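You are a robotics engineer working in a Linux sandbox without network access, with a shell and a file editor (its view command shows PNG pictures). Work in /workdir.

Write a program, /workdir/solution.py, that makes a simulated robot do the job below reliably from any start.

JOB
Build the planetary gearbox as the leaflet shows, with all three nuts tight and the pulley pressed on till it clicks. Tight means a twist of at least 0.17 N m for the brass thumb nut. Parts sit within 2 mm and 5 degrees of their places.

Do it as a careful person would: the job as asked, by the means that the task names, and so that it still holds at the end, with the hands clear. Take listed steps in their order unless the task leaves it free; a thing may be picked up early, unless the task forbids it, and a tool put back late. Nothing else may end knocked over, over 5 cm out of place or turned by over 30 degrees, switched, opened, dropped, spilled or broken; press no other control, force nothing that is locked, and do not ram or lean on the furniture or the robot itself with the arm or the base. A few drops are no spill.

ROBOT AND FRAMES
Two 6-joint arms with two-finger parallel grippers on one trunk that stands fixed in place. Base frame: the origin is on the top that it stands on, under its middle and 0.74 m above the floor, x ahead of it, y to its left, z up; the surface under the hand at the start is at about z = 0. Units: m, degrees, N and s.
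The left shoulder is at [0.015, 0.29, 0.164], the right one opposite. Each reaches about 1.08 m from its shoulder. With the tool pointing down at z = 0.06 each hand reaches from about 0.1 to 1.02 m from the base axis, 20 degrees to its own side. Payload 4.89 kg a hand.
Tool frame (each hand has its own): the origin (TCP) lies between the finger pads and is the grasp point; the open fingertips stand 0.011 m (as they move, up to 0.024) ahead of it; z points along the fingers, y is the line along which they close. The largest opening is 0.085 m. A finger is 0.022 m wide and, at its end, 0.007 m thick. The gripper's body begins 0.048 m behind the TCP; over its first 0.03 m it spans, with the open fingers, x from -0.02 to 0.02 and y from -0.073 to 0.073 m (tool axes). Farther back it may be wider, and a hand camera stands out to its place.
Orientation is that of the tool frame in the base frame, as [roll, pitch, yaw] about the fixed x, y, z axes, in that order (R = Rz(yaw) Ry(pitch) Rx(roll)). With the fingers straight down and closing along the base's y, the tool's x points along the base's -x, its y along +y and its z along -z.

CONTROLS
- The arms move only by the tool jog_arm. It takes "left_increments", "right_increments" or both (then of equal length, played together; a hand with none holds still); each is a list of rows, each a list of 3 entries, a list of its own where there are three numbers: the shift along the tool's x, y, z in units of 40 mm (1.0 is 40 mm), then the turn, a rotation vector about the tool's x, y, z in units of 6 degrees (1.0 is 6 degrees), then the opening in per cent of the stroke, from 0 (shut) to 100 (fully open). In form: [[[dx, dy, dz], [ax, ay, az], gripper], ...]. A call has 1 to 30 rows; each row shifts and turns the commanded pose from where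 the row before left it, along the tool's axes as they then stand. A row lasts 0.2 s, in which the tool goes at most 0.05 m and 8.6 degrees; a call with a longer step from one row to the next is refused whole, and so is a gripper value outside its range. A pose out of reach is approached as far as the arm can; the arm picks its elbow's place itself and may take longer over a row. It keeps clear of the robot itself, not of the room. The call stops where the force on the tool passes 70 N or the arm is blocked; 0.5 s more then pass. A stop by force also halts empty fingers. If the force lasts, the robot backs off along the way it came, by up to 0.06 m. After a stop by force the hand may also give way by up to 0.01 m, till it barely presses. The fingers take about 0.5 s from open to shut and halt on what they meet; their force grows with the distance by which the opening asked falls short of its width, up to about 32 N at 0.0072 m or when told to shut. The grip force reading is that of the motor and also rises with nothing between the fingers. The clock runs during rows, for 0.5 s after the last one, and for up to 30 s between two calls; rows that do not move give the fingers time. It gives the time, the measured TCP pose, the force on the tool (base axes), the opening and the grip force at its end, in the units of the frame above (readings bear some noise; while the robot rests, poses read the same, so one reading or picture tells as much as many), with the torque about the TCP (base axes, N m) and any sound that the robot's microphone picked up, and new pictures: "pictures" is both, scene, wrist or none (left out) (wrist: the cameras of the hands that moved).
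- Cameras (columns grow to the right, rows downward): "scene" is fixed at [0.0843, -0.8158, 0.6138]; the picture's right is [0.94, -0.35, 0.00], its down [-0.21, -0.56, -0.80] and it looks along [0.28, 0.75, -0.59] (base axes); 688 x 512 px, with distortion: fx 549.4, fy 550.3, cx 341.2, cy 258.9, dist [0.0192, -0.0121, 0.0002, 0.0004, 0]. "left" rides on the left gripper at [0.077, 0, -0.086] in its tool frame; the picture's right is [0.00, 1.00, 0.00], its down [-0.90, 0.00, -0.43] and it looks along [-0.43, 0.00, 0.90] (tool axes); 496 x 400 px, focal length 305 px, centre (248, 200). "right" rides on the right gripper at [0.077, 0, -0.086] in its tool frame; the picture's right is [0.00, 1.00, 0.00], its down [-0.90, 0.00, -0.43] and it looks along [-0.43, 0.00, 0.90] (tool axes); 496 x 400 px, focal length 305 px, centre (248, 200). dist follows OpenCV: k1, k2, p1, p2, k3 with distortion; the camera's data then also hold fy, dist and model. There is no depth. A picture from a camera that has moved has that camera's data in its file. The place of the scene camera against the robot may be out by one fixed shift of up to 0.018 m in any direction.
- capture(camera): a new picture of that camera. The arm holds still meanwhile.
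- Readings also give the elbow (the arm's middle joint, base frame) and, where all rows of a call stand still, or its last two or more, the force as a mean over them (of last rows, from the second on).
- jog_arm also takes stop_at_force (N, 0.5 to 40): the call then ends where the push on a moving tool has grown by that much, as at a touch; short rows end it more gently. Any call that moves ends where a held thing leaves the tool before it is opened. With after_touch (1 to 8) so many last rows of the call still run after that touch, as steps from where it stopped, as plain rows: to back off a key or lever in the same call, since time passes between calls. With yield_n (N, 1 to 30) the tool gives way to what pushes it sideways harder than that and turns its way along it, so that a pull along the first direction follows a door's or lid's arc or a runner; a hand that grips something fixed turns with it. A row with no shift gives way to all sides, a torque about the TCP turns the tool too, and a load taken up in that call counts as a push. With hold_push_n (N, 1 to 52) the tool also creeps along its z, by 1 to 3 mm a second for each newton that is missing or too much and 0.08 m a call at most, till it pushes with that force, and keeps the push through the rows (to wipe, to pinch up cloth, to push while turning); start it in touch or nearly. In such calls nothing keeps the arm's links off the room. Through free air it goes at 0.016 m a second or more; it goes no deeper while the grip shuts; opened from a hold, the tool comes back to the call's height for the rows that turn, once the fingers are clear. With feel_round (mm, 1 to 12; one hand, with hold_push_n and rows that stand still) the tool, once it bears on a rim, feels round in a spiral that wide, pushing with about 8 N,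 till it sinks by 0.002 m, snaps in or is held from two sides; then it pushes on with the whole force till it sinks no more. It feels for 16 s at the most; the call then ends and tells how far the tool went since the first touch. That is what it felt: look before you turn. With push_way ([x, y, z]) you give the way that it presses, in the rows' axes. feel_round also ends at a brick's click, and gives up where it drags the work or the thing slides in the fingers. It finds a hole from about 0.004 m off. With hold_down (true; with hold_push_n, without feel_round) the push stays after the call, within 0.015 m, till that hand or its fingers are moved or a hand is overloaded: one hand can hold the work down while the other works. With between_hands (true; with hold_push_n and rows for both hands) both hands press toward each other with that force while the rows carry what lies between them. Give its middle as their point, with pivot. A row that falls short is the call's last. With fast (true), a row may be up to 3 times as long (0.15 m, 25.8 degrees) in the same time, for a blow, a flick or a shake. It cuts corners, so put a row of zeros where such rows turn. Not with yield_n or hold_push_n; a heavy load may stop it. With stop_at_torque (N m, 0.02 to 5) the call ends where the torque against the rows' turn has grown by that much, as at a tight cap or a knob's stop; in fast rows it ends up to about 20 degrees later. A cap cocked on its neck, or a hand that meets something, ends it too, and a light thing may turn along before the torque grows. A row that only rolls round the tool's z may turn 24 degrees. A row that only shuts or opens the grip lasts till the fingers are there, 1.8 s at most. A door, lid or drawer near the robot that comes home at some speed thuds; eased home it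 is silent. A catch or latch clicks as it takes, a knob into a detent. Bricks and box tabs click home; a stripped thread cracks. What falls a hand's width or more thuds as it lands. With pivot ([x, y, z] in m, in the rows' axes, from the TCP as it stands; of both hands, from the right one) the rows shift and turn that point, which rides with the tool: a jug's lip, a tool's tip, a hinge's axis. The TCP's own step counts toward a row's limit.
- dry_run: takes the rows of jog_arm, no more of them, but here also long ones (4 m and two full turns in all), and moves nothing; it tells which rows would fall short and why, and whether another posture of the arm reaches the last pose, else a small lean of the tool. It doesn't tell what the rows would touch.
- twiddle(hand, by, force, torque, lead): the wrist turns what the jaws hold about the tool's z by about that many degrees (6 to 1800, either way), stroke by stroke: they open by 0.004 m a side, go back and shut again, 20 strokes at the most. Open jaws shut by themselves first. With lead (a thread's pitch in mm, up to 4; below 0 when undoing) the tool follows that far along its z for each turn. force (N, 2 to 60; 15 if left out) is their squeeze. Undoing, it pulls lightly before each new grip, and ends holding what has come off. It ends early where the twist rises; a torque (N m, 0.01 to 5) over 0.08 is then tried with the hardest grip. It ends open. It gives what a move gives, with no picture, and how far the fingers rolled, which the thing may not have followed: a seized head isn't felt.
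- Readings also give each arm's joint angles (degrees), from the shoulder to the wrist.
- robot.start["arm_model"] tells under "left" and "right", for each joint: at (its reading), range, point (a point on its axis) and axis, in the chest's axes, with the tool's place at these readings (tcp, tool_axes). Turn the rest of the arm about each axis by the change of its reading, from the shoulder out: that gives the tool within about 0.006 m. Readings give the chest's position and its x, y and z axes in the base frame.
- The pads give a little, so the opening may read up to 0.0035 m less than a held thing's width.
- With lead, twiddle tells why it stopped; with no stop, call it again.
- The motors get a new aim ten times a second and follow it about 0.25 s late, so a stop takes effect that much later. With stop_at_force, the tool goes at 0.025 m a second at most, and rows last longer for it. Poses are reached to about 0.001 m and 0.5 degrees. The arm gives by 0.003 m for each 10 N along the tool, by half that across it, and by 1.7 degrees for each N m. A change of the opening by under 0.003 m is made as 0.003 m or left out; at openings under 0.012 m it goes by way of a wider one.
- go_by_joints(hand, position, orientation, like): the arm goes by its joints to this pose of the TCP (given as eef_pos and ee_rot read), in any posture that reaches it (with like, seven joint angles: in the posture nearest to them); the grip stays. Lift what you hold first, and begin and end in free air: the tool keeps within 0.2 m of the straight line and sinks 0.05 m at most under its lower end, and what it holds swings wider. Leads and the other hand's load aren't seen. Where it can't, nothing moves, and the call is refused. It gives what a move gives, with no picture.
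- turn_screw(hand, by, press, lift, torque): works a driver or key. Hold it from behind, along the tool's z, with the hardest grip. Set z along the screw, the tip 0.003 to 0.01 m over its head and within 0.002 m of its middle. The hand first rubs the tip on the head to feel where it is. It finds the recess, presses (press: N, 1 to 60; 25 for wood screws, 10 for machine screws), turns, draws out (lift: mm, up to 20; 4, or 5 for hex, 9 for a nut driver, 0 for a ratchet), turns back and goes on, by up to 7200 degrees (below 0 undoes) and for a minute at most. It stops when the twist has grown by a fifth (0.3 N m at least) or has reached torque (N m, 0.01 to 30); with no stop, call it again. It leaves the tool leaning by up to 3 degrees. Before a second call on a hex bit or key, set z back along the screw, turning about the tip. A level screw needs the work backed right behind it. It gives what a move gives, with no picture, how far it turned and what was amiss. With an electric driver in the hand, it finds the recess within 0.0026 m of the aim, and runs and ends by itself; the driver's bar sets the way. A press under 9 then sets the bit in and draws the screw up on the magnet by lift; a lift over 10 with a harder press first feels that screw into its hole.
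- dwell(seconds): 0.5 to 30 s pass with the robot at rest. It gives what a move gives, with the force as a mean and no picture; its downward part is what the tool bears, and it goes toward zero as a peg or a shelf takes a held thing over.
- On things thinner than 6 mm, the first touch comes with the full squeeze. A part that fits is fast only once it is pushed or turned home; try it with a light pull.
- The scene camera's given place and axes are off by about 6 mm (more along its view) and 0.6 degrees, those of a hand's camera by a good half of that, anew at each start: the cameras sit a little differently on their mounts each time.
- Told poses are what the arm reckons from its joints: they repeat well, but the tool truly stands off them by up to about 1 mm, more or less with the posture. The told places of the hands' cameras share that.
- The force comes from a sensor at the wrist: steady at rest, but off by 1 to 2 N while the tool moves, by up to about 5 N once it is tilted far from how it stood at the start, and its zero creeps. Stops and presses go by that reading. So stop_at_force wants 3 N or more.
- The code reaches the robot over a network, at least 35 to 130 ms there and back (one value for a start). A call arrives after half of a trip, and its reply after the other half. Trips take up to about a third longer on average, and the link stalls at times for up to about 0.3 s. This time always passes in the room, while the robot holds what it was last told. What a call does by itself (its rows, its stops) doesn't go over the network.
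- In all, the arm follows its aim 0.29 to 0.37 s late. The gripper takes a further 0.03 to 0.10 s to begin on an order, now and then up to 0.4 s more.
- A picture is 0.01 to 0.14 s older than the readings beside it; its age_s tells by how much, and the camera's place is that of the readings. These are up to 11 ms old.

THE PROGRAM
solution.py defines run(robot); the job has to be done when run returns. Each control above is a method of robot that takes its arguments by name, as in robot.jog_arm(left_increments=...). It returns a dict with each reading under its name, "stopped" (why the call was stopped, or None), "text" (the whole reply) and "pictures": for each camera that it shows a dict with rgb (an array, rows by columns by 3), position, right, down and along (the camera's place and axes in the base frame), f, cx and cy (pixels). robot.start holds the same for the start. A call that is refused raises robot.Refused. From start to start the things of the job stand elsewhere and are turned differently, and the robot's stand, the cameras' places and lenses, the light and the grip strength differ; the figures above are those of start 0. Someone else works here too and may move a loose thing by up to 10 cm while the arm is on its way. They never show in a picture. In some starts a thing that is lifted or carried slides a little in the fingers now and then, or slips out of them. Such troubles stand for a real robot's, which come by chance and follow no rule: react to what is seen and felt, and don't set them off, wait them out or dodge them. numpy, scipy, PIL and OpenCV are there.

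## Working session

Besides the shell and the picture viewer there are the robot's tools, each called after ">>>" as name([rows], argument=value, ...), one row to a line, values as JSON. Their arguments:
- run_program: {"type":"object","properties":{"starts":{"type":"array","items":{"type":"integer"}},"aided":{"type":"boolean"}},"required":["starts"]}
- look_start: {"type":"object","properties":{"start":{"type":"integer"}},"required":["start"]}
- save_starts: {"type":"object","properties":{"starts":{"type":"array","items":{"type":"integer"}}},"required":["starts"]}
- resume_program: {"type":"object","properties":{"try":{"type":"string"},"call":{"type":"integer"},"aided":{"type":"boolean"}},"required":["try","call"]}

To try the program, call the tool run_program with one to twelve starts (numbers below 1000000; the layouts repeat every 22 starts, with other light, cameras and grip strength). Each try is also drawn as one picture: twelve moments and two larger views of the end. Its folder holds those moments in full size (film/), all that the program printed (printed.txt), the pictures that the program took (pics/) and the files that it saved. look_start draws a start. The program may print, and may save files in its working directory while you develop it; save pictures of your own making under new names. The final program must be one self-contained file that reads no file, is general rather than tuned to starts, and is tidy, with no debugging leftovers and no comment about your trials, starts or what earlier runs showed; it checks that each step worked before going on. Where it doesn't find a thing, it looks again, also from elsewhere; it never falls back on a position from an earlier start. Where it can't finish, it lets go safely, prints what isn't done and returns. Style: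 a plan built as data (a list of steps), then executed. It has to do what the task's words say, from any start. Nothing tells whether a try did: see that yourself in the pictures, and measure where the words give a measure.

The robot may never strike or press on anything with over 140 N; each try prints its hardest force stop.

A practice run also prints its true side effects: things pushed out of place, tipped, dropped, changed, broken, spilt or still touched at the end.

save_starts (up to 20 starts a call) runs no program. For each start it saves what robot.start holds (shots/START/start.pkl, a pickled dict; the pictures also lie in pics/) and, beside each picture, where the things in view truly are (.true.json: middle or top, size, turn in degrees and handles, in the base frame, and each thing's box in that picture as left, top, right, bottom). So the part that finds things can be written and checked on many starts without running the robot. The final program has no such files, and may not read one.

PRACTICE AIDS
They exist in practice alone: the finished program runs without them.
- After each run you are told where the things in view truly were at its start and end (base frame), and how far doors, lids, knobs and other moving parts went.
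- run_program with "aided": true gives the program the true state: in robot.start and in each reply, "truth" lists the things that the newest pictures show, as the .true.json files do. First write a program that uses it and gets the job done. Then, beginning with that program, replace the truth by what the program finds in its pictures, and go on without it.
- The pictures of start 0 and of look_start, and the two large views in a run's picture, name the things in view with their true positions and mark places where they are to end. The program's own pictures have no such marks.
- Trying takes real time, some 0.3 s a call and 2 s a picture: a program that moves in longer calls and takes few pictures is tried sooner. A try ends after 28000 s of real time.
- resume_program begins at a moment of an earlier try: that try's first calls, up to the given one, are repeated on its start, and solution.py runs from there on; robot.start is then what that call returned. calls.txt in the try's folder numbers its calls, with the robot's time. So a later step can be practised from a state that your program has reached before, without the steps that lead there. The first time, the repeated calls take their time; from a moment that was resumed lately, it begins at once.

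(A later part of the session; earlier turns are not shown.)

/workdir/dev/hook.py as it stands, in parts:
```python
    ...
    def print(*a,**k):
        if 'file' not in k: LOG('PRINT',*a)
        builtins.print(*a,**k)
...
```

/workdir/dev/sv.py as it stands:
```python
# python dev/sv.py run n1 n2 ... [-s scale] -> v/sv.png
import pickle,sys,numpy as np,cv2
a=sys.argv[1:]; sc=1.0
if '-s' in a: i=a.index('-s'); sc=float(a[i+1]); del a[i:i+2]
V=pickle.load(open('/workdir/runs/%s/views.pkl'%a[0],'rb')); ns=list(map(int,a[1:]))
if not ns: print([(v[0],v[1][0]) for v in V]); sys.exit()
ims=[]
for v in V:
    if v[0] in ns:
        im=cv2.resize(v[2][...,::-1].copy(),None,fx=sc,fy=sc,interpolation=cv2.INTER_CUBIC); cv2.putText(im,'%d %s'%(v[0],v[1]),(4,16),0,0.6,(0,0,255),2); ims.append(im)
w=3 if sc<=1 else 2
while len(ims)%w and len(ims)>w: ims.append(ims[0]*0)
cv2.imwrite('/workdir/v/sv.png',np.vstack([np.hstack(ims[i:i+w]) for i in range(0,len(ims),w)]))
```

View /workdir/runs/033_start736/film.png

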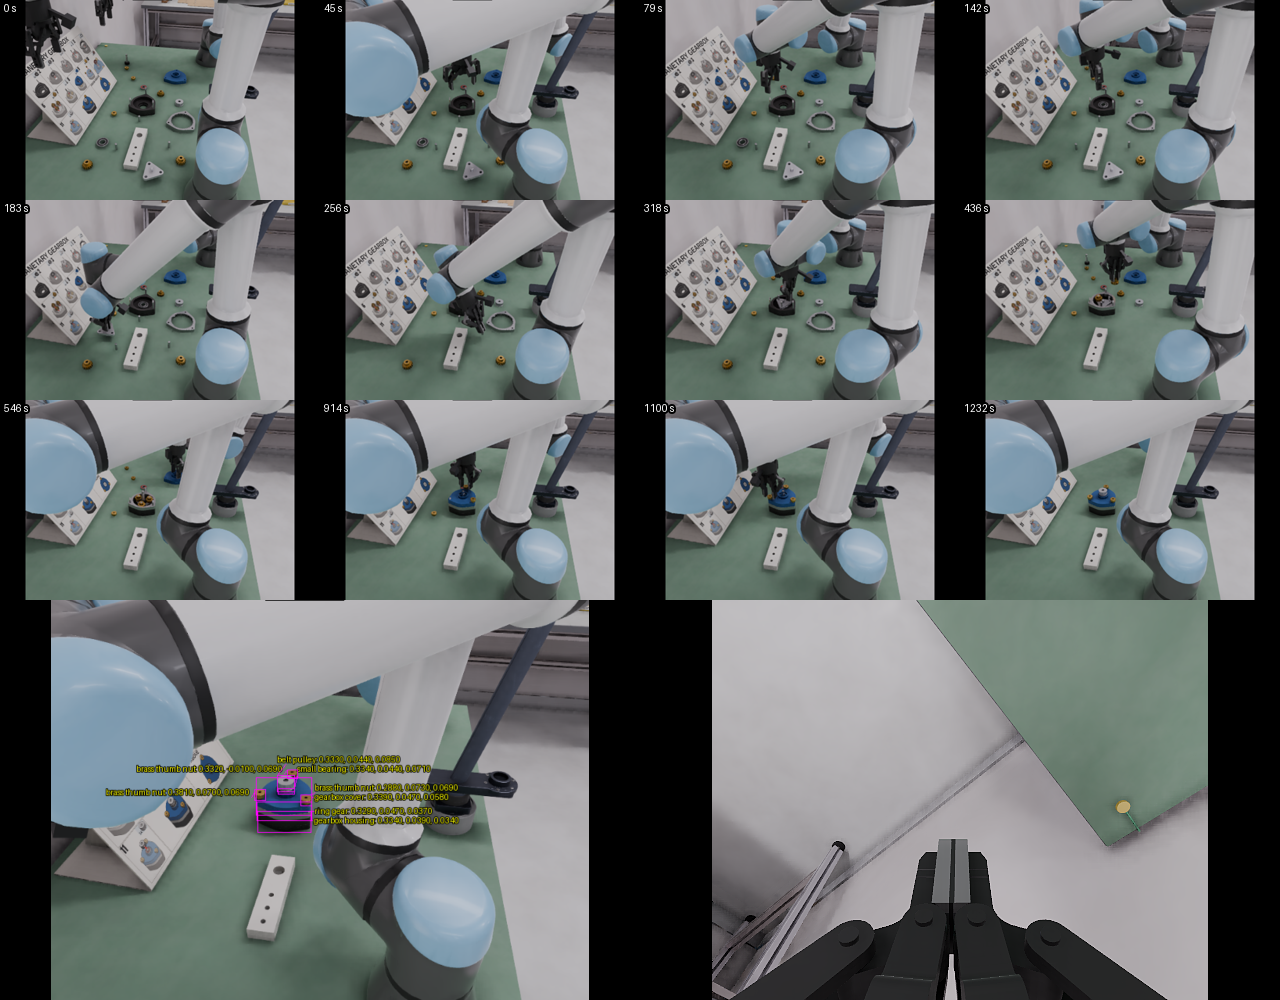

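>>> run_program(starts=[727,736], aided=true)

```text
start 727: the program ran to its end; ended at 302 s after 151 calls; force stops 0; side effects: none; picture: runs/034_start727/film.png
truly, at the start (base frame, m): gearbox housing middle [0.308, 0.027, 0.034], turned -92.0 degrees; large bearing middle [0.186, 0.104, 0.006], turned -12.0 degrees; planet carrier middle [0.191, 0.299, 0.021], turned -38.0 degrees; planet pin middle [0.126, 0.129, 0.015], turned -146.0 degrees; planet gear middle [0.211, -0.115, 0.011], turned 88.0 degrees; planet pin middle [0.408, -0.033, 0.015], turned -52.0 degrees; planet gear middle [0.427, 0.138, 0.011], turned -25.0 degrees; planet pin middle [0.366, -0.064, 0.015], turned -11.0 degrees; planet gear middle [0.364, 0.365, 0.011], turned 120.0 degrees; ring gear middle [0.314, -0.146, 0.007], turned -97.0 degrees; sun gear middle [0.126, 0.041, 0.03], turned -17.0 degrees; gearbox cover middle [0.249, -0.302, 0.014], turned -167.0 degrees; small bearing middle [0.494, -0.333, 0.005], turned -47.0 degrees; brass thumb nut middle [0.397, 0.041, 0.007], turned 61.0 degrees; brass thumb nut middle [0.433, -0.232, 0.007], turned -175.0 degrees; brass thumb nut middle [0.442, -0.068, 0.007], turned -103.0 degrees
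truly, at the end (base frame, m): gearbox housing middle [0.308, 0.027, 0.034], turned -92.0 degrees; planet carrier middle [0.296, 0.028, 0.022], turned -91.0 degrees; planet pin middle [0.126, 0.129, 0.015], turned -146.0 degrees; planet gear middle [0.211, -0.115, 0.011], turned 88.0 degrees; planet pin middle [0.408, -0.033, 0.015], turned -52.0 degrees; planet gear middle [0.427, 0.138, 0.011], turned -25.0 degrees; planet pin middle [0.366, -0.064, 0.015], turned -11.0 degrees; planet gear middle [0.364, 0.365, 0.011], turned 120.0 degrees; ring gear middle [0.314, -0.146, 0.007], turned -97.0 degrees; sun gear middle [0.126, 0.041, 0.03], turned -17.0 degrees; small bearing middle [0.494, -0.333, 0.005], turned -47.0 degrees; brass thumb nut middle [0.397, 0.041, 0.007], turned 61.0 degrees; brass thumb nut middle [0.433, -0.232, 0.007], turned -175.0 degrees; brass thumb nut middle [0.442, -0.068, 0.007], turned -103.0 degrees; belt pulley middle [0.123, -0.075, 0.008], turned 120.0 degrees; gauge rest middle [0.375, 0.81, 0.027], turned -90.0 degrees
While trying to seat the carrier: the carrier slipped out of the fingers.
While trying to seat the pin: the pin cannot be gripped where it lies.
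While trying to seat the pin: the pin cannot be gripped where it lies.
Stopped: dev. Not done: seat the pin, seat the pin, seat the pin, seat the ring gear, seat the planet gear, seat the planet gear, seat the planet gear, seat the sun gear, seat the cover, screw the thumb nut, screw the thumb nut, screw the thumb nut, seat the small bearing, seat the pulley, press the pulley.

start 736: the program ran to its end; ended at 1235 s after 320 calls; force stops 0; side effects: none; picture: runs/034_start736/film.png
truly, at the start (base frame, m): gearbox housing middle [0.334, 0.04, 0.034], turned 179.0 degrees; large bearing middle [0.434, 0.266, 0.006], turned -148.0 degrees; planet carrier middle [0.231, 0.368, 0.021], turned -91.0 degrees; planet pin middle [0.332, 0.13, 0.015], turned 63.0 degrees; planet gear middle [0.276, -0.058, 0.011], turned -56.0 degrees; planet pin middle [0.201, 0.243, 0.015], turned -111.0 degrees; planet gear middle [0.45, 0.363, 0.011], turned -6.0 degrees; planet pin middle [0.378, 0.282, 0.015], turned -19.0 degrees; planet gear middle [0.155, 0.298, 0.011], turned 73.0 degrees; ring gear middle [0.162, 0.115, 0.007], turned 50.0 degrees; sun gear middle [0.5, -0.308, 0.03], turned 65.0 degrees; gearbox cover middle [0.23, -0.202, 0.014], turned -60.0 degrees; small bearing middle [0.363, -0.096, 0.005], turned -102.0 degrees; brass thumb nut middle [0.441, 0.11, 0.007], turned -175.0 degrees; brass thumb nut middle [0.429, -0.162, 0.007], turned 76.0 degrees; brass thumb nut middle [0.486, -0.251, 0.007], turned -129.0 degrees
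truly, at the end (base frame, m): gearbox housing middle [0.334, 0.039, 0.034], turned 179.0 degrees; planet carrier middle [0.334, 0.051, 0.022], turned 179.0 degrees; planet pin middle [0.334, 0.071, 0.039], turned 2.0 degrees; planet gear middle [0.31, 0.031, 0.041], turned -55.0 degrees; planet pin middle [0.31, 0.031, 0.039], turned -95.0 degrees; planet gear middle [0.356, 0.03, 0.041], turned -54.0 degrees; planet pin middle [0.357, 0.03, 0.039], turned -58.0 degrees; planet gear middle [0.334, 0.071, 0.041], turned 42.0 degrees; ring gear middle [0.328, 0.047, 0.037], turned 59.0 degrees; gearbox cover middle [0.339, 0.047, 0.058], turned -61.0 degrees; small bearing middle [0.334, 0.044, 0.071], turned -73.0 degrees; brass thumb nut middle [0.381, 0.071, 0.069], turned 154.0 degrees; brass thumb nut middle [0.288, 0.072, 0.069], turned 91.0 degrees; brass thumb nut middle [0.333, -0.01, 0.069], turned -120.0 degrees; belt pulley middle [0.334, 0.044, 0.085], turned 32.0 degrees
The gearbox is built.
```

```bash
cd /workdir; grep -n "" runs/034_start727/log.txt | sed -n '1,200p' | cut -c1-420 | grep -v "no reach" | tail -42; grep "no reach" runs/034_start727/log.txt | head -16 | cut -c1-400
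```

```text
43:[52 164s 36r]   lies ([0.204, 0.265, 0.021], [0.0, 0.042], -54.0, 0)
44:[52 164s 36r] PRINT While trying to seat the carrier: the carrier slipped out of the fingers.
45:[54 174s 36r] gearbox by housing (-0.22 0.41 0.00 | r0.0 p0.0 y0.1) 0.6
46:[55 178s 37r] gearbox by housing (0.05 -0.11 0.00 | r0.0 p0.0 y0.0) 0.62
47:[56 184s 37r] gearbox by housing (-0.52 -0.08 0.00 | r0.0 p0.0 y0.0) 0.67
48:[56 184s 37r] stray votes 0.0 [290.  12.   3.]
49:[56 184s 37r]   truly None
50:[58 191s 38r] found [('carrier', '(209.71 269.28 0.00 | r0.0 p0.0 y66.0)', np.float64(0.76))]
51:[59 191s 39r] hold left (210.30 269.18 58.06 | r0.0 p-25.0 y171.0) 10 14 relay part (209.71 269.28 0.00 | r0.0 p0.0 y66.0)
52:[62 198s 39r] grip 9.9 30.0 err (0.18 -0.58 -0.62 | r0.2 p-0.2 y0.2) None
53:[67 207s 41r] set down carrier (210.00 180.00 0.00 | r-0.0 p0.0 y36.0)
54:[69 210s 41r] found [('shaft rest', '(310.41 219.28 0.00 | r0.0 p0.0 y89.8)', np.float64(0.73)), ('carrier', '(209.63 180.80 0.00 | r0.0 p0.0 y36.2)', np.float64(0.7)), ('pin', '(125.59 129.33 0.00 | r0.0 p0.0 y0.1)', np.float64(0.67))]
55:[70 210s 42r] hold left (209.63 180.79 55.20 | r0.0 p0.0 y156.2) 10 14 direct part (209.63 180.79 0.00 | r-0.0 p0.0 y36.2)
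56:[73 216s 42r] grip 9.9 30.6 err (0.11 0.17 0.10 | r0.3 p-0.2 y0.3) None
57:[74 221s 42r] held (0.08 0.00 55.10 | r0.3 p0.2 y119.7) best (-0.03 0.05 54.97 | r0.1 p-0.1 y119.9) other (-0.03 -0.01 54.92 | r-0.0 p-0.2 y120.0) [0.57 0.57] 0.0
58:[74 221s 42r] gearbox by housing (0.55 0.45 0.00 | r0.0 p0.0 y-0.0) 0.62
59:[78 230s 42r] lowered (-0.29 0.58 -0.23 | r0.1 p0.0 y-0.1) [-0.6  0.8  0.8]
60:[81 236s 42r] gearbox by housing (-0.21 -0.46 0.00 | r0.0 p0.0 y-0.0) 0.62
61:[81 236s 42r] carrier (0.47 0.35 1.00 | r0.0 p0.0 y0.3)
62:[82 242s 42r] gearbox by housing (-0.08 -0.13 0.00 | r0.0 p0.0 y0.1) 0.6
63:[82 242s 42r] carrier (0.63 0.19 1.00 | r0.0 p0.0 y0.2)
64:[82 242s 42r] placed (0.20 0.25 0.18 | r-0.1 p-0.5 y0.0) 0.74 ([0.296, 0.028, 0.022], [0.001, 0.043], -91.0, 0)
65:[82 242s 42r] ===== 5 pin
79:[108 242s 43r] PRINT While trying to seat the pin: the pin cannot be gripped where it lies.
80:[110 257s 43r] gearbox by housing (0.02 0.17 -0.00 | r0.0 p0.0 y0.1) 0.62
81:[110 257s 43r] carrier (0.66 0.18 1.00 | r0.0 p0.0 y0.2)
82:[111 261s 43r] gearbox by housing (-0.10 0.29 0.00 | r0.0 p0.0 y-0.1) 0.62
83:[111 261s 43r] carrier (0.48 0.09 1.00 | r0.0 p0.0 y0.1)
84:[112 266s 44r] gearbox by housing (0.16 0.00 0.00 | r0.0 p0.0 y0.2) 0.67
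85:[112 266s 44r] carrier (0.59 0.05 1.00 | r0.0 p0.0 y0.4)
86:[112 266s 44r] stray votes 0.01 [285.  -6.  72.]
87:[112 266s 44r]   truly None
101:[138 266s 44r] PRINT While trying to seat the pin: the pin cannot be gripped where it lies.
102:[141 283s 44r] gearbox by housing (0.18 -0.35 0.00 | r0.0 p0.0 y-0.1) 0.63
103:[141 283s 45r] carrier (0.65 0.23 1.00 | r0.0 p0.0 y0.3)
104:[142 287s 45r] gearbox by housing (0.10 0.17 0.00 | r0.0 p0.0 y0.1) 0.63
105:[142 287s 45r] carrier (0.48 0.06 1.00 | r0.0 p0.0 y0.2)
106:[143 293s 45r] gearbox by housing (-0.31 -0.08 0.00 | r0.0 p0.0 y-0.1) 0.67
107:[143 293s 45r] carrier (0.52 0.01 1.00 | r0.0 p0.0 y0.4)
108:[143 293s 45r] stray votes 0.01 [288.  -9.  69.]
109:[143 293s 45r]   truly None
113:[149 293s 46r] PRINT Stopped: dev. Not done: seat the pin, seat the pin, seat the pin, seat the ring gear, seat the planet gear, seat the planet gear, seat the planet gear, seat the sun gear, seat the cover, screw the thumb nut, screw the thumb nut, screw the thumb nut, seat the small bearing, seat the pulley, press the pulley.
[39 141s 32r] no reach left (196.09 303.59 58.06 | r0.0 p-25.0 y-172.8) left hand would fall short: row 6, 7 (row 6: the arm would meet the robot's body; short by 0.019 m and 0.0 degrees; no clear posture reaches the last pose from here; it does with the tool turned by [-2.0, 15.0, 0.0] degrees about the base axes)
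[43 147s 34r] no reach left (196.16 304.75 58.06 | r0.0 p-25.0 y-172.7) left hand would fall short: row 4, 5 (row 4: the arm would meet the robot's body; short by 0.019 m and 0.0 degrees; no clear posture reaches the last pose from here; it does with the tool turned by [-2.0, 15.0, 0.0] degrees about the base axes)
[84 242s 43r] no reach left (14.67 344.95 32.45 | r0.0 p-45.0 y75.0) left hand would fall short: row 3, 4, 5, 6, 7 (row 3: the arm would meet the robot's body; short by 0.056 m and 7.0 degrees; no clear posture reaches the last pose from here)
[86 242s 43r] no reach left (10.46 346.70 32.45 | r0.0 p-45.0 y60.0) left hand would fall short: row 3, 4, 5, 6, 7 (row 3: the arm would meet the robot's body; short by 0.047 m and 6.0 degrees; no clear posture reaches the last pose from here)
[88 242s 43r] no reach left (6.85 349.47 32.45 | r0.0 p-45.0 y45.0) left hand would fall short: row 3, 4, 5, 6, 7 (row 3: the arm would meet the robot's body; short by 0.041 m and 6.0 degrees; no clear posture reaches the last pose from here)
[90 242s 43r] no reach left (29.19 344.48 27.71 | r0.0 p-60.0 y120.0) left hand would fall short: row 2, 3, 4, 5, 6 (row 2: the arm would meet the robot's body; short by 0.082 m and 15.0 degrees; no clear posture reaches the last pose from here)
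[92 242s 43r] no reach left (24.37 342.48 27.71 | r0.0 p-60.0 y105.0) left hand would fall short: row 2, 3, 4, 5, 6 (row 2: the arm would meet the robot's body; short by 0.07 m and 12.0 degrees; no clear posture reaches the last pose from here)
[94 242s 43r] no reach left (19.19 341.80 27.71 | r0.0 p-60.0 y90.0) left hand would fall short: row 3, 4, 5, 6, 7 (row 3: the arm would meet the robot's body; short by 0.055 m and 10.0 degrees; no clear posture reaches the last pose from here)
[96 242s 43r] no reach left (14.01 342.48 27.71 | r0.0 p-60.0 y75.0) left hand would fall short: row 3, 4, 5, 6, 7 (row 3: the arm would meet the robot's body; short by 0.04 m and 7.0 degrees; no clear posture reaches the last pose from here)
[98 242s 43r] no reach left (9.18 344.48 27.71 | r0.0 p-60.0 y60.0) left hand would fall short: row 3, 4, 5, 6, 7 (row 3: the arm would meet the robot's body; short by 0.025 m and 5.0 degrees; no clear posture reaches the last pose from here)
[100 242s 43r] no reach left (5.04 347.66 27.71 | r0.0 p-60.0 y45.0) left hand would fall short: row 2, 3, 4, 5, 6, 7 (row 2: the arm would meet the robot's body; short by 0.029 m and 4.0 degrees; no clear posture reaches the last pose from here)
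[102 242s 43r] no reach left (1.86 351.81 27.71 | r0.0 p-60.0 y30.0) left hand would fall short: row 2, 3, 4, 5, 6, 7 (row 2: the arm would meet the robot's body; short by 0.089 m and 14.0 degrees; no clear posture reaches the last pose from here)
[104 242s 43r] no reach left (-0.14 356.63 27.71 | r0.0 p-60.0 y15.0) left hand would fall short: row 3, 4, 5, 6, 7, 8 (row 3: the arm would meet the robot's body; short by 0.136 m and 23.0 degrees; no clear posture reaches the last pose from here)
[106 242s 43r] no reach left (-0.82 361.81 27.71 | r0.0 p-60.0 y-0.0) left hand would fall short: row 2, 3, 4, 5, 6, 7, 8 (row 2: the arm would meet the robot's body; short by 0.038 m and 5.0 degrees; no clear posture reaches the last pose from here)
[108 242s 43r] no reach left (-0.14 366.99 27.71 | r0.0 p-60.0 y-15.0) left hand would fall short: row 2, 3, 4, 5, 6, 7, 8 (row 2: the arm would meet the robot's body; short by 0.093 m and 14.0 degrees; no clear posture reaches the last pose from here)
[114 266s 44r] no reach left (14.67 344.95 32.45 | r0.0 p-45.0 y75.0) left hand would fall short: row 3, 4, 5, 6, 7 (row 3: the arm would meet the robot's body; short by 0.058 m and 14.0 degrees; no clear posture reaches the last pose from here)
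```

```bash
cd /workdir && grep -n "said\|felt\|rubbed\|pressed\|touched\|=====" runs/034_start736/log.txt | cut -c1-260 | grep -v "stop_at_force\|push grew\|touch" | head -90; grep -h "force stops [1-9]" -r runs/*/printed.txt | head; grep -l "70 N\|passed 70\|overload" runs/*/log.txt
```

```text
1:[0 0s 1r] ===== 0 table
20:[21 82s 26r] ===== 1 housing
23:[23 107s 26r] ===== 2 housing's surroundings
24:[23 107s 26r] ===== 3 large bearing
31:[35 133s 27r] rubbed 0.7 (0.19 -0.11 -3.90 | r-0.1 p-0.1 y0.0) [1.4 3.1 5.6]
36:[40 146s 28r] ===== 4 carrier
54:[70 204s 34r] ===== 5 pin
67:[85 238s 36r] ===== 6 pin
85:[111 288s 40r] ===== 7 pin
99:[126 321s 42r] ===== 8 ring gear
112:[139 356s 45r] ===== 9 planet gear
125:[154 394s 47r] ===== 10 planet gear
142:[178 450s 54r] ===== 11 planet gear
150:[190 477s 56r] rubbed 0.7 (0.38 0.14 -10.80 | r-0.2 p0.2 y0.4) [ 1.6 -0.2  0. ]
157:[195 491s 58r] ===== 12 sun gear
175:[209 533s 63r] ===== 13 cover
183:[221 565s 64r] rubbed 0.7 (-0.10 0.31 -5.80 | r0.1 p-0.2 y0.1) [0.8 3.8 1.2]
188:[226 577s 65r] ===== 14 thumb nut
201:[244 766s 67r] ===== 15 thumb nut
214:[264 959s 68r] ===== 16 thumb nut
227:[282 1147s 70r] ===== 17 small bearing
234:[294 1172s 71r] rubbed 0.7 (0.04 0.28 -3.90 | r0.4 p-0.0 y-0.0) [-1.9 -1.3  5.2]
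239:[299 1184s 71r] ===== 18 pulley
249:[314 1219s 73r] ===== 19 pulley
251:[318 1227s 73r]    said ['heard: snap']
252:[318 1227s 73r] pressed 20 (-0.19 -0.84 2.34 | r0.1 p0.0 y0.2) [-4.  -3.3 20.1] True
```

```bash
cd /workdir && awk '{d=$2-p; p=$2; printf "%s:%s%.1f ", $1, ($4=="jog_arm"?"":substr($4,1,1)), d; if($4=="dry_run") printf "\n"}' runs/033_start736/calls.txt | awk 'NF>3'; ls runs/033_start736/pics | grep png | tr '\n' ' '; cat runs/033_start736/pics/$(ls runs/033_start736/pics | grep json | tail -1); grep -n "pin', '(1[0-9]\.\|pin', '([0-9]\." runs/034_start727/log.txt | cut -c1-600
```

```text
1:1.1 2:1.2 3:3.9 4:2.6 5:2.9 6:3.0 7:2.7 8:4.8 9:4.0 10:2.9 11:3.0 12:2.8 13:10.4 14:3.9 15:3.8 16:3.8 17:7.9 18:6.5 19:4.0 20:3.8 21:3.7 22:22.9 23:5.5 24:d0.4 
27:2.2 28:1.7 29:1.8 30:4.2 31:2.7 32:2.2 33:3.3 34:1.2 35:1.1 36:1.1 37:3.8 38:5.4 39:d1.4 
44:1.9 45:1.9 46:1.2 47:d1.6 
48:4.5 49:2.8 50:1.1 51:1.4 52:d0.1 
55:2.6 56:1.9 57:1.1 58:5.4 59:2.5 60:1.1 61:1.2 62:2.0 63:3.3 64:1.2 65:1.1 66:1.5 67:2.8 68:5.5 69:d0.4 
72:1.9 73:2.2 74:1.1 75:4.5 76:2.6 77:2.9 78:1.5 79:1.4 80:3.5 81:5.7 82:d1.1 
85:2.2 86:2.1 87:1.1 88:d0.9 
89:2.0 90:2.9 91:1.2 92:1.3 93:d0.2 
96:3.8 97:2.1 98:1.5 99:3.8 100:2.7 101:1.1 102:1.1 103:3.0 104:1.1 105:1.3 106:3.1 107:5.8 108:d0.5 
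111:1.9 112:2.1 113:1.2 114:3.9 115:2.9 116:1.1 117:1.1 118:2.8 119:1.3 120:1.3 121:3.0 122:5.8 123:d0.5 
126:2.3 127:2.0 128:1.1 129:4.9 130:2.5 131:6.7 132:1.1 133:1.3 134:3.2 135:5.9 136:d0.6 
139:2.1 140:1.8 141:1.1 142:5.2 143:2.6 144:4.8 145:1.3 146:1.2 147:3.5 148:6.0 149:d1.8 
152:2.1 153:2.6 154:2.2 155:d1.1 
156:3.2 157:3.0 158:1.2 159:1.3 160:d0.1 
163:2.1 164:1.8 165:1.1 166:4.8 167:3.2 168:1.2 169:4.7 170:1.1 171:1.1 172:3.6 173:6.2 174:d1.2 
177:1.9 178:1.8 179:1.1 180:3.4 181:3.1 182:4.6 183:1.7 184:1.1 185:3.1 186:6.5 187:6.1 188:d0.0 
191:1.7 192:2.9 193:1.2 194:6.0 195:3.5 196:1.2 197:1.1 198:3.5 199:1.6 200:1.5 201:3.5 202:6.6 203:d1.2 
206:2.3 207:1.9 208:0.9 209:6.0 210:3.1 211:1.1 212:1.1 213:6.7 214:3.3 215:1.1 216:1.1 217:1.2 218:3.3 219:5.5 220:d0.4 
223:2.2 224:1.9 225:1.2 226:4.5 227:2.6 228:1.8 229:t62.8 230:1.2 231:t60.3 232:1.1 233:t34.5 234:0.9 235:1.2 236:2.9 237:5.5 238:d0.2 
241:2.2 242:1.7 243:1.1 244:5.3 245:2.2 246:1.1 247:1.8 248:t63.1 249:1.1 250:t60.4 251:1.1 252:t33.3 253:1.0 254:1.1 255:2.9 256:5.6 257:d0.5 
260:2.1 261:1.7 262:1.2 263:3.8 264:1.8 265:1.8 266:t62.8 267:1.1 268:t60.0 269:1.2 270:t33.6 271:1.0 272:1.1 273:2.9 274:5.5 275:d0.4 
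278:2.1 279:1.5 280:1.2 281:3.7 282:2.2 283:1.2 284:1.1 285:4.2 286:3.3 287:1.3 288:1.2 289:1.1 290:3.3 291:5.5 292:d0.4 
295:2.1 296:2.2 297:1.8 298:4.3 299:2.4 300:1.1 301:1.1 302:3.1 303:1.2 304:1.3 305:3.5 306:5.5 307:1.8 308:1.3 309:2.5 310:2.7 311:1.7 312:5.6 
000_left.png 000_right.png 000_scene.png 005_left.png 006_left.png 008_left.png 009_left.png 012_right.png 014_right.png 015_right.png 017_right.png 018_right.png 020_right.png 021_right.png 023_right.png 026_left.png 028_left.png 029_left.png 031_left.png 032_left.png 034_left.png 037_left.png 043_left.png 052_left.png 054_left.png 057_left.png 072_left.png 078_left.png 088_left.png 090_left.png 092_left.png 098_left.png 104_left.png 105_left.png 108_left.png 120_left.png 126_left.png 134_left.png 135_left.png 137_left.png 143_left.png 151_left.png 152_left.png 154_left.png 160_left.png 166_left.png 167_left.png 169_left.png 175_left.png 180_left.png 182_left.png 184_left.png 196_left.png 201_left.png 208_left.png 209_left.png 211_left.png 217_left.png 222_left.png 223_left.png 227_right.png 232_right.png 240_right.png 241_right.png 243_right.png 249_right.png 258_right.png 260_right.png 262_right.png 267_right.png 279_right.png 281_right.png 283_right.png 288_right.png 301_right.png 302_right.png 304_right.png 310_right.png 322_right.png 323_right.png 325_right.png 330_right.png 340_right.png 341_right.png 343_right.png 348_right.png 355_right.png 356_right.png {"position": [0.3514, -0.0043, 0.2507], "right": [-0.9337, -0.358, 0.0013], "down": [-0.3228, 0.8432, 0.4298], "along": [-0.155, 0.4009, -0.9029], "f": 304.9, "cx": 248.0, "cy": 200.0, "age_s": 0.02}15:[21 82s 22r] found [('pulley', '(122.59 -76.28 0.00 | r0.0 p0.0 y-1.0)', np.float64(0.74)), ('large bearing', '(185.81 102.51 0.00 | r0.0 p0.0 y1.3)',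 np.float64(0.84)), ('planet gear', '(210.92 -117.02 0.00 | r0.0 p0.0 y-8.2)', np.float64(0.52)), ('sun gear', '(126.33 40.41 0.00 | r0.0 p0.0 y-13.7)', np.float64(0.42)), ('pin', '(125.79 128.67 0.00 | r0.0 p0.0 y0.0)', np.float64(0.65)), ('pin', '(19.19 361.81 0.00 | r0.0 p0.0 y-0.0)', np.float64(0.49))]
```

```bash
cd /workdir && cat > solution.py <<'E'
def run(robot):
    print(robot.start["stopped"]); print(robot.start["text"][:900])
E
python3 dev/sv.py 034_start727 21 -s 1.5
```

```text
(no output)
```

>>> resume_program(try="033_start736", call=154)

```text
start 736: the program ran to its end; ended at 413 s after 0 calls; force stops 0; side effects: gb planet2 is still touched; picture: runs/035_start736/film.png
truly, at the start (base frame, m): gearbox housing middle [0.334, 0.04, 0.034], turned 179.0 degrees; large bearing middle [0.434, 0.266, 0.006], turned -148.0 degrees; planet carrier middle [0.231, 0.368, 0.021], turned -91.0 degrees; planet pin middle [0.332, 0.13, 0.015], turned 63.0 degrees; planet gear middle [0.276, -0.058, 0.011], turned -56.0 degrees; planet pin middle [0.201, 0.243, 0.015], turned -111.0 degrees; planet gear middle [0.45, 0.363, 0.011], turned -6.0 degrees; planet pin middle [0.378, 0.282, 0.015], turned -19.0 degrees; planet gear middle [0.155, 0.298, 0.011], turned 73.0 degrees; ring gear middle [0.162, 0.115, 0.007], turned 50.0 degrees; sun gear middle [0.5, -0.308, 0.03], turned 65.0 degrees; gearbox cover middle [0.23, -0.202, 0.014], turned -60.0 degrees; small bearing middle [0.363, -0.096, 0.005], turned -102.0 degrees; brass thumb nut middle [0.441, 0.11, 0.007], turned -175.0 degrees; brass thumb nut middle [0.429, -0.162, 0.007], turned 76.0 degrees; brass thumb nut middle [0.486, -0.251, 0.007], turned -129.0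 degrees
truly, at the end (base frame, m): gearbox housing middle [0.334, 0.04, 0.034], turned 179.0 degrees; large bearing middle [0.334, 0.045, 0.014], turned -178.0 degrees; planet carrier middle [0.335, 0.052, 0.022], turned 178.0 degrees; planet pin middle [0.335, 0.072, 0.039], turned 3.0 degrees; planet pin middle [0.311, 0.032, 0.039], turned -92.0 degrees; planet gear middle [0.357, 0.03, 0.041], turned -51.0 degrees; planet gear middle [0.154, 0.298, 0.011], turned 73.0 degrees; ring gear middle [0.329, 0.048, 0.037], turned 59.0 degrees; sun gear middle [0.5, -0.308, 0.03], turned 65.0 degrees; gearbox cover middle [0.23, -0.202, 0.014], turned -60.0 degrees; small bearing middle [0.363, -0.096, 0.005], turned -102.0 degrees; brass thumb nut middle [0.441, 0.11, 0.007], turned -175.0 degrees; brass thumb nut middle [0.429, -0.162, 0.007], turned 76.0 degrees; brass thumb nut middle [0.486, -0.251, 0.007], turned -129.0 degrees; shaft rest middle [0.31, 0.27, 0.011], turned -90.0 degrees
None
time_s: 412.9
left_eef_pos: [0.156, 0.2966, 0.0266]
left_ee_rot: [179.9, -24.9, 136.4]
left_wrist_force: [0.5, 0.1, 1.0]
left_mean force: [0.44, 0.43, 0.84]
left_wrist_torque: [-0.07, -0.02, 0.04]
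left_grip_width: 0.0328
left_grasp_force: 33.8
left_joint angles: [17.5, -20.6, 0.0, 155.6, 112.4, 100.8, -24.0]
left_elbow: [-0.085, 0.4579, 0.5619]
right_eef_pos: [0.4531, -0.599, 0.3013]
right_ee_rot: [180.0, 0.1, 140.5]
right_wrist_force: [0.0, 0.2, -0.2]
right_mean force: [-0.06, 0.06, -0.14]
right_wrist_torque: [-0.03, -0.01, 0.0]
right_grip_width: 0.0851
right_grasp_force: 0.0
right_joint angles: [-42.5, -10.8, 0.0, 106.4, 95.7, 90.0, -3.0]
right_elbow: [0.0058, -0.361, 0.581]
left joints allow a turn about the tool's z of: [150.0, -10.0]
chest position: [0.0, -0.0, 0.1641]
chest axes: [[1.0, 0.0, 0.0], [0.0, 1.0, 0.0], [0.0, 0.0, 1.0]]
```

```bash
cd /workdir && cat > solution.py <<'E'
def run(robot):
    print(robot.start["stopped"]); print([l for l in robot.start["text"].split("\n") if not l.startswith(("left", "chest"))])
E
python3 - <<'E'
import cv2
im=cv2.imread('/workdir/v/sv.png'); print(im.shape)
E
```

```text
(600, 744, 3)
```

>>> resume_program(try="033_start736", call=228)

```text
start 736: the program ran to its end; ended at 599 s after 0 calls; force stops 1, the hardest at 70 N; side effects: gb nut1 is still touched; picture: runs/036_start736/film.png
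truly, at the start (base frame, m): gearbox housing middle [0.334, 0.04, 0.034], turned 179.0 degrees; large bearing middle [0.434, 0.266, 0.006], turned -148.0 degrees; planet carrier middle [0.231, 0.368, 0.021], turned -91.0 degrees; planet pin middle [0.332, 0.13, 0.015], turned 63.0 degrees; planet gear middle [0.276, -0.058, 0.011], turned -56.0 degrees; planet pin middle [0.201, 0.243, 0.015], turned -111.0 degrees; planet gear middle [0.45, 0.363, 0.011], turned -6.0 degrees; planet pin middle [0.378, 0.282, 0.015], turned -19.0 degrees; planet gear middle [0.155, 0.298, 0.011], turned 73.0 degrees; ring gear middle [0.162, 0.115, 0.007], turned 50.0 degrees; sun gear middle [0.5, -0.308, 0.03], turned 65.0 degrees; gearbox cover middle [0.23, -0.202, 0.014], turned -60.0 degrees; small bearing middle [0.363, -0.096, 0.005], turned -102.0 degrees; brass thumb nut middle [0.441, 0.11, 0.007], turned -175.0 degrees; brass thumb nut middle [0.429, -0.162, 0.007], turned 76.0 degrees; brass thumb nut middle [0.486, -0.251, 0.007], turned -129.0 degrees
truly, at the end (base frame, m): gearbox housing middle [0.334, 0.04, 0.034], turned 179.0 degrees; planet gear middle [0.335, 0.072, 0.041], turned 42.0 degrees; ring gear middle [0.329, 0.048, 0.037], turned 59.0 degrees; sun gear middle [0.334, 0.045, 0.06], turned 113.0 degrees; gearbox cover middle [0.339, 0.048, 0.058], turned -61.0 degrees; small bearing middle [0.363, -0.096, 0.005], turned -102.0 degrees; brass thumb nut middle [0.441, 0.11, 0.007], turned -175.0 degrees; brass thumb nut middle [0.288, 0.073, 0.075], turned 125.0 degrees; brass thumb nut middle [0.486, -0.251, 0.007], turned -129.0 degrees; shaft rest middle [0.31, 0.27, 0.011], turned -90.0 degrees; gearbox leaflet middle [0.609, 0.075, 0.133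], turned -93.0 degrees
stopped in row 6 (right hand): the force on the tool changed by as much as was asked; the commanded pose now lies on the row's line, as far along as the tool got
['time_s: 599.4', 'right_eef_pos: [0.2873, 0.0735, 0.0975]', 'right_ee_rot: [179.8, 0.1, -116.3]', 'right_wrist_force: [-0.9, -0.7, 0.2]', 'right_wrist_torque: [0.01, -0.09, 0.02]', 'right_grip_width: 0.0221', 'right_grasp_force: 33.9', 'right_joint angles: [50.9, 15.3, 0.0, 111.5, 126.8, 89.7, -12.9]', 'right_elbow: [0.1251, -0.3289, 0.5741]', "right joints allow a turn about the tool's z of: [180.0, -160.0]", 'stops so far: 1, the hardest at 70 N', "stopped in row 6 (right hand): the force on the tool changed by as much as was asked; the commanded pose now lies on the row's line, as far along as the tool got"]
```

```bash
cd /workdir && sed -n 175,188p runs/034_start736/log.txt | cut -c1-250
```

```text
[209 533s 63r] ===== 13 cover
[211 537s 63r] found [('cover', '(224.02 -205.17 0.00 | r0.0 p0.0 y60.5)', np.float64(0.75)), ('small bearing', '(361.41 -96.33 0.00 | r0.0 p0.0 y1.3)', np.float64(0.74))]
[212 537s 63r] hold right (224.02 -205.17 42.01 | r0.0 p0.0 y-149.5) 42 14 direct part (224.02 -205.17 0.00 | r0.0 p0.0 y60.5)
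[215 544s 63r] grip 42.0 33.1 err (-0.23 -0.17 -0.09 | r0.1 p0.4 y0.4) None
[216 550s 64r] held (-0.07 0.00 42.10 | r-0.1 p0.4 y149.6) best (-0.74 -0.01 42.34 | r-0.1 p0.4 y149.7) other (-0.74 -0.01 42.34 | r-0.1 p0.4 y149.7) [0.71 0.71] -0.0
[216 550s 64r] gearbox by ring gear (-0.07 -0.16 0.00 | r0.0 p0.0 y-0.0) 0.75
[216 550s 64r] carrier (0.08 -0.02 1.00 | r0.0 p0.0 y-119.7)
[220 562s 64r] lowered (-0.43 -0.10 -5.56 | r0.1 p-0.1 y0.1) [ 0.3  0.9 -3.2]
[221 565s 64r] rubbed 0.7 (-0.10 0.31 -5.80 | r0.1 p-0.2 y0.1) [0.8 3.8 1.2]
[222 566s 64r] lowered (-0.30 0.01 0.14 | r-0.2 p-0.1 y-0.1) [ 0.3  1.  -1.8]
[225 572s 65r] gearbox by cover (0.57 0.01 -0.00 | r0.0 p0.0 y0.1) 0.75
[226 577s 65r] gearbox by cover (-0.41 -0.49 -0.00 | r0.0 p0.0 y-0.5) 0.75
[226 577s 65r] placed (0.41 0.53 -0.12 | r0.3 p0.0 y0.4) 0.75 ([0.339, 0.048, 0.058], [0.044, 0.072], -61.0, 0)
[226 577s 65r] ===== 14 thumb nut
```

>>> resume_program(try="033_start736", call=213)

```text
start 736: the program ran to its end; ended at 564 s after 0 calls; force stops 1, the hardest at 70 N; side effects: gb cover is still touched; picture: runs/037_start736/film.png
truly, at the start (base frame, m): gearbox housing middle [0.334, 0.04, 0.034], turned 179.0 degrees; large bearing middle [0.434, 0.266, 0.006], turned -148.0 degrees; planet carrier middle [0.231, 0.368, 0.021], turned -91.0 degrees; planet pin middle [0.332, 0.13, 0.015], turned 63.0 degrees; planet gear middle [0.276, -0.058, 0.011], turned -56.0 degrees; planet pin middle [0.201, 0.243, 0.015], turned -111.0 degrees; planet gear middle [0.45, 0.363, 0.011], turned -6.0 degrees; planet pin middle [0.378, 0.282, 0.015], turned -19.0 degrees; planet gear middle [0.155, 0.298, 0.011], turned 73.0 degrees; ring gear middle [0.162, 0.115,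 0.007], turned 50.0 degrees; sun gear middle [0.5, -0.308, 0.03], turned 65.0 degrees; gearbox cover middle [0.23, -0.202, 0.014], turned -60.0 degrees; small bearing middle [0.363, -0.096, 0.005], turned -102.0 degrees; brass thumb nut middle [0.441, 0.11, 0.007], turned -175.0 degrees; brass thumb nut middle [0.429, -0.162, 0.007], turned 76.0 degrees; brass thumb nut middle [0.486, -0.251, 0.007], turned -129.0 degrees
truly, at the end (base frame, m): gearbox housing middle [0.334, 0.04, 0.034], turned 179.0 degrees; planet gear middle [0.335, 0.072, 0.041], turned 43.0 degrees; ring gear middle [0.329, 0.048, 0.037], turned 59.0 degrees; sun gear middle [0.334, 0.045, 0.06], turned 113.0 degrees; gearbox cover middle [0.339, 0.048, 0.064], turned -61.0 degrees; small bearing middle [0.363, -0.096, 0.005], turned -102.0 degrees; brass thumb nut middle [0.441, 0.11, 0.007], turned -175.0 degrees; brass thumb nut middle [0.429, -0.162, 0.007], turned 76.0 degrees; brass thumb nut middle [0.486, -0.251, 0.007], turned -129.0 degrees; shaft rest middle [0.31, 0.27, 0.011], turned -90.0 degrees; gearbox leaflet middle [0.609, 0.075, 0.133], turned -93.0 degrees
stopped in row 30 (right hand): the force on the tool changed by as much as was asked; the commanded pose now lies on the row's line, as far along as the tool got
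['time_s: 564.5', 'right_eef_pos: [0.3329, 0.0448, 0.0918]', 'right_ee_rot: [-180.0, 0.0, -151.0]', 'right_wrist_force: [0.6, 1.3, -3.2]', 'right_wrist_torque: [-0.06, -0.2, 0.0]', 'right_grip_width: 0.042', 'right_grasp_force: 33.6', 'right_joint angles: [45.2, 15.3, 0.0, 112.4, 127.7, 90.0, 16.2]', 'right_elbow: [0.1341, -0.3349, 0.5741]', "right joints allow a turn about the tool's z of: [150.0, -190.0]", 'stops so far: 1, the hardest at 70 N', "stopped in row 30 (right hand): the force on the tool changed by as much as was asked; the commanded pose now lies on the row's line, as far along as the tool got"]
```

```bash
cd /workdir && grep -c "stops so far" runs/*/log.txt | grep -v ":0"; for f in $(grep -l "stops so far" runs/*/log.txt); do echo $f; grep -m1 -B2 -A1 "stops so far" $f | cut -c1-420; done 2>/dev/null | head -70; sed -n 1,40p dev/util.py
```

```text
import pickle,sys
NAMES={'gearbox housing':'housing','planet carrier':'carrier','planet pin':'pin','gearbox cover':'cover','brass thumb nut':'thumb nut','belt pulley':'pulley'}
def truths(tr):
    out=[]
    for t in tr:
        k=NAMES.get(t['name'],t['name']); p=frame(t['centre'][0]*1000,t['centre'][1]*1000,t['foot_top_z'][0]*1000,t['yaw'])
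        if k in('housing','ring gear','cover'): p=p@frame(0,-5.7)
        if k=='carrier': p=p@frame(0,6.7)
        out.append((k,p))
    return out
def fmt(p):
    r,pi,y=Rotation.from_matrix(p[:3,:3]).as_euler('xyz',degrees=True)
    return '(%.2f %.2f %.2f | r%.1f p%.1f y%.1f)'%(*p[:3,3],wrap(r,180),pi,y)
class Counting:
    def __init__(s,r): s.r=r; s.start=r.start; s.Refused=r.Refused; s.n=0; s.log=[]
    def __getattr__(s,k):
        def f(**kw):
            s.n+=1; return getattr(s.r,k)(**kw)
        return f
```

>>> resume_program(try="033_start736", call=197)

```text
start 736: the program ran to its end; ended at 520 s after 0 calls; force stops 0; side effects: gb sun is still touched; picture: runs/038_start736/film.png
truly, at the start (base frame, m): gearbox housing middle [0.334, 0.04, 0.034], turned 179.0 degrees; large bearing middle [0.434, 0.266, 0.006], turned -148.0 degrees; planet carrier middle [0.231, 0.368, 0.021], turned -91.0 degrees; planet pin middle [0.332, 0.13, 0.015], turned 63.0 degrees; planet gear middle [0.276, -0.058, 0.011], turned -56.0 degrees; planet pin middle [0.201, 0.243, 0.015], turned -111.0 degrees; planet gear middle [0.45, 0.363, 0.011], turned -6.0 degrees; planet pin middle [0.378, 0.282, 0.015], turned -19.0 degrees; planet gear middle [0.155, 0.298, 0.011], turned 73.0 degrees; ring gear middle [0.162, 0.115, 0.007], turned 50.0 degrees; sun gear middle [0.5, -0.308, 0.03], turned 65.0 degrees; gearbox cover middle [0.23, -0.202, 0.014], turned -60.0 degrees; small bearing middle [0.363, -0.096, 0.005], turned -102.0 degrees; brass thumb nut middle [0.441, 0.11, 0.007], turned -175.0 degrees; brass thumb nut middle [0.429, -0.162, 0.007], turned 76.0 degrees; brass thumb nut middle [0.486, -0.251, 0.007], turned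 -129.0 degrees
truly, at the end (base frame, m): gearbox housing middle [0.334, 0.04, 0.034], turned 179.0 degrees; planet carrier middle [0.335, 0.052, 0.022], turned 178.0 degrees; planet gear middle [0.31, 0.032, 0.041], turned -53.0 degrees; planet pin middle [0.31, 0.032, 0.039], turned -92.0 degrees; planet gear middle [0.357, 0.03, 0.041], turned -51.0 degrees; planet pin middle [0.357, 0.031, 0.039], turned -59.0 degrees; planet gear middle [0.335, 0.072, 0.041], turned 42.0 degrees; ring gear middle [0.329, 0.048, 0.037], turned 59.0 degrees; sun gear middle [0.334, 0.045, 0.077], turned 114.0 degrees; gearbox cover middle [0.23, -0.202, 0.014], turned -60.0 degrees; small bearing middle [0.363, -0.096, 0.005], turned -102.0 degrees; brass thumb nut middle [0.441, 0.11, 0.007], turned -175.0 degrees; brass thumb nut middle [0.429, -0.162, 0.007], turned 76.0 degrees; brass thumb nut middle [0.486, -0.251, 0.007], turned -129.0 degrees; shaft rest middle [0.31, 0.27, 0.011], turned -90.0 degrees; gearbox leaflet middle [0.609, 0.075, 0.133], turned -93.0 degrees
None
['time_s: 519.5', 'right_eef_pos: [0.3331, 0.0458, 0.0995]', 'right_ee_rot: [179.6, 0.1, -125.9]', 'right_wrist_force: [-0.5, 0.3, -0.2]', 'right_wrist_torque: [-0.04, -0.08, 0.0]', 'right_grip_width: 0.012', 'right_grasp_force: 33.9', 'right_joint angles: [45.1, 14.7, 0.0, 111.9, 126.6, 89.6, -9.0]', 'right_elbow: [0.1311, -0.3389, 0.5751]', "right joints allow a turn about the tool's z of: [180.0, -160.0]"]
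```

>>> resume_program(try="033_start736", call=208)

```text
start 736: the program ran to its end; ended at 546 s after 0 calls; force stops 1, the hardest at 70 N; side effects: gb cover is still touched; picture: runs/039_start736/film.png
truly, at the start (base frame, m): gearbox housing middle [0.334, 0.04, 0.034], turned 179.0 degrees; large bearing middle [0.434, 0.266, 0.006], turned -148.0 degrees; planet carrier middle [0.231, 0.368, 0.021], turned -91.0 degrees; planet pin middle [0.332, 0.13, 0.015], turned 63.0 degrees; planet gear middle [0.276, -0.058, 0.011], turned -56.0 degrees; planet pin middle [0.201, 0.243, 0.015], turned -111.0 degrees; planet gear middle [0.45, 0.363, 0.011], turned -6.0 degrees; planet pin middle [0.378, 0.282, 0.015], turned -19.0 degrees; planet gear middle [0.155, 0.298, 0.011], turned 73.0 degrees; ring gear middle [0.162, 0.115, 0.007], turned 50.0 degrees; sun gear middle [0.5, -0.308, 0.03], turned 65.0 degrees; gearbox cover middle [0.23, -0.202, 0.014], turned -60.0 degrees; small bearing middle [0.363, -0.096, 0.005], turned -102.0 degrees; brass thumb nut middle [0.441, 0.11, 0.007], turned -175.0 degrees; brass thumb nut middle [0.429, -0.162, 0.007], turned 76.0 degrees; brass thumb nut middle [0.486, -0.251, 0.007], turned -129.0 degrees
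truly, at the end (base frame, m): gearbox housing middle [0.334, 0.04, 0.034], turned 179.0 degrees; planet carrier middle [0.334, 0.052, 0.022], turned 178.0 degrees; planet gear middle [0.31, 0.032, 0.041], turned -52.0 degrees; planet gear middle [0.357, 0.031, 0.041], turned -52.0 degrees; planet gear middle [0.335, 0.072, 0.041], turned 43.0 degrees; ring gear middle [0.329, 0.048, 0.037], turned 59.0 degrees; sun gear middle [0.334, 0.045, 0.06], turned 113.0 degrees; gearbox cover middle [0.23, -0.202, 0.014], turned -60.0 degrees; small bearing middle [0.363, -0.096, 0.005], turned -102.0 degrees; brass thumb nut middle [0.441, 0.11, 0.007], turned -175.0 degrees; brass thumb nut middle [0.429, -0.162, 0.007], turned 76.0 degrees; brass thumb nut middle [0.486, -0.251, 0.007], turned -129.0 degrees; dial gauge middle [0.375, 0.836, 0.065], turned -90.0 degrees; gauge rest middle [0.375, 0.86, 0.027], turned -90.0 degrees
stopped in row 1 (right hand): the force on the tool passed its limit at 70 N (the readings are from after the stop); the commanded pose is now the measured one
['time_s: 546.5', 'right_eef_pos: [0.2238, -0.2052, 0.0419]', 'right_ee_rot: [179.9, 0.0, -150.0]', 'right_wrist_force: [-1.3, 0.1, -0.2]', 'right_mean force: [-1.04, -0.54, 2.6]', 'right_wrist_torque: [-0.03, -0.04, -0.01]', 'right_grip_width: 0.042', 'right_grasp_force: 33.5', 'right_joint angles: [22.8, -19.0, 0.0, 154.9, 136.0, 89.9, -7.2]', 'right_elbow: [-0.0702, -0.467, 0.566]', "right joints allow a turn about the tool's z of: [180.0, -160.0]", 'stops so far: 1, the hardest at 70 N', 'stopped in row 1 (right hand): the force on the tool passed its limit at 70 N (the readings are from after the stop); the commanded pose is now the measured one']
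```

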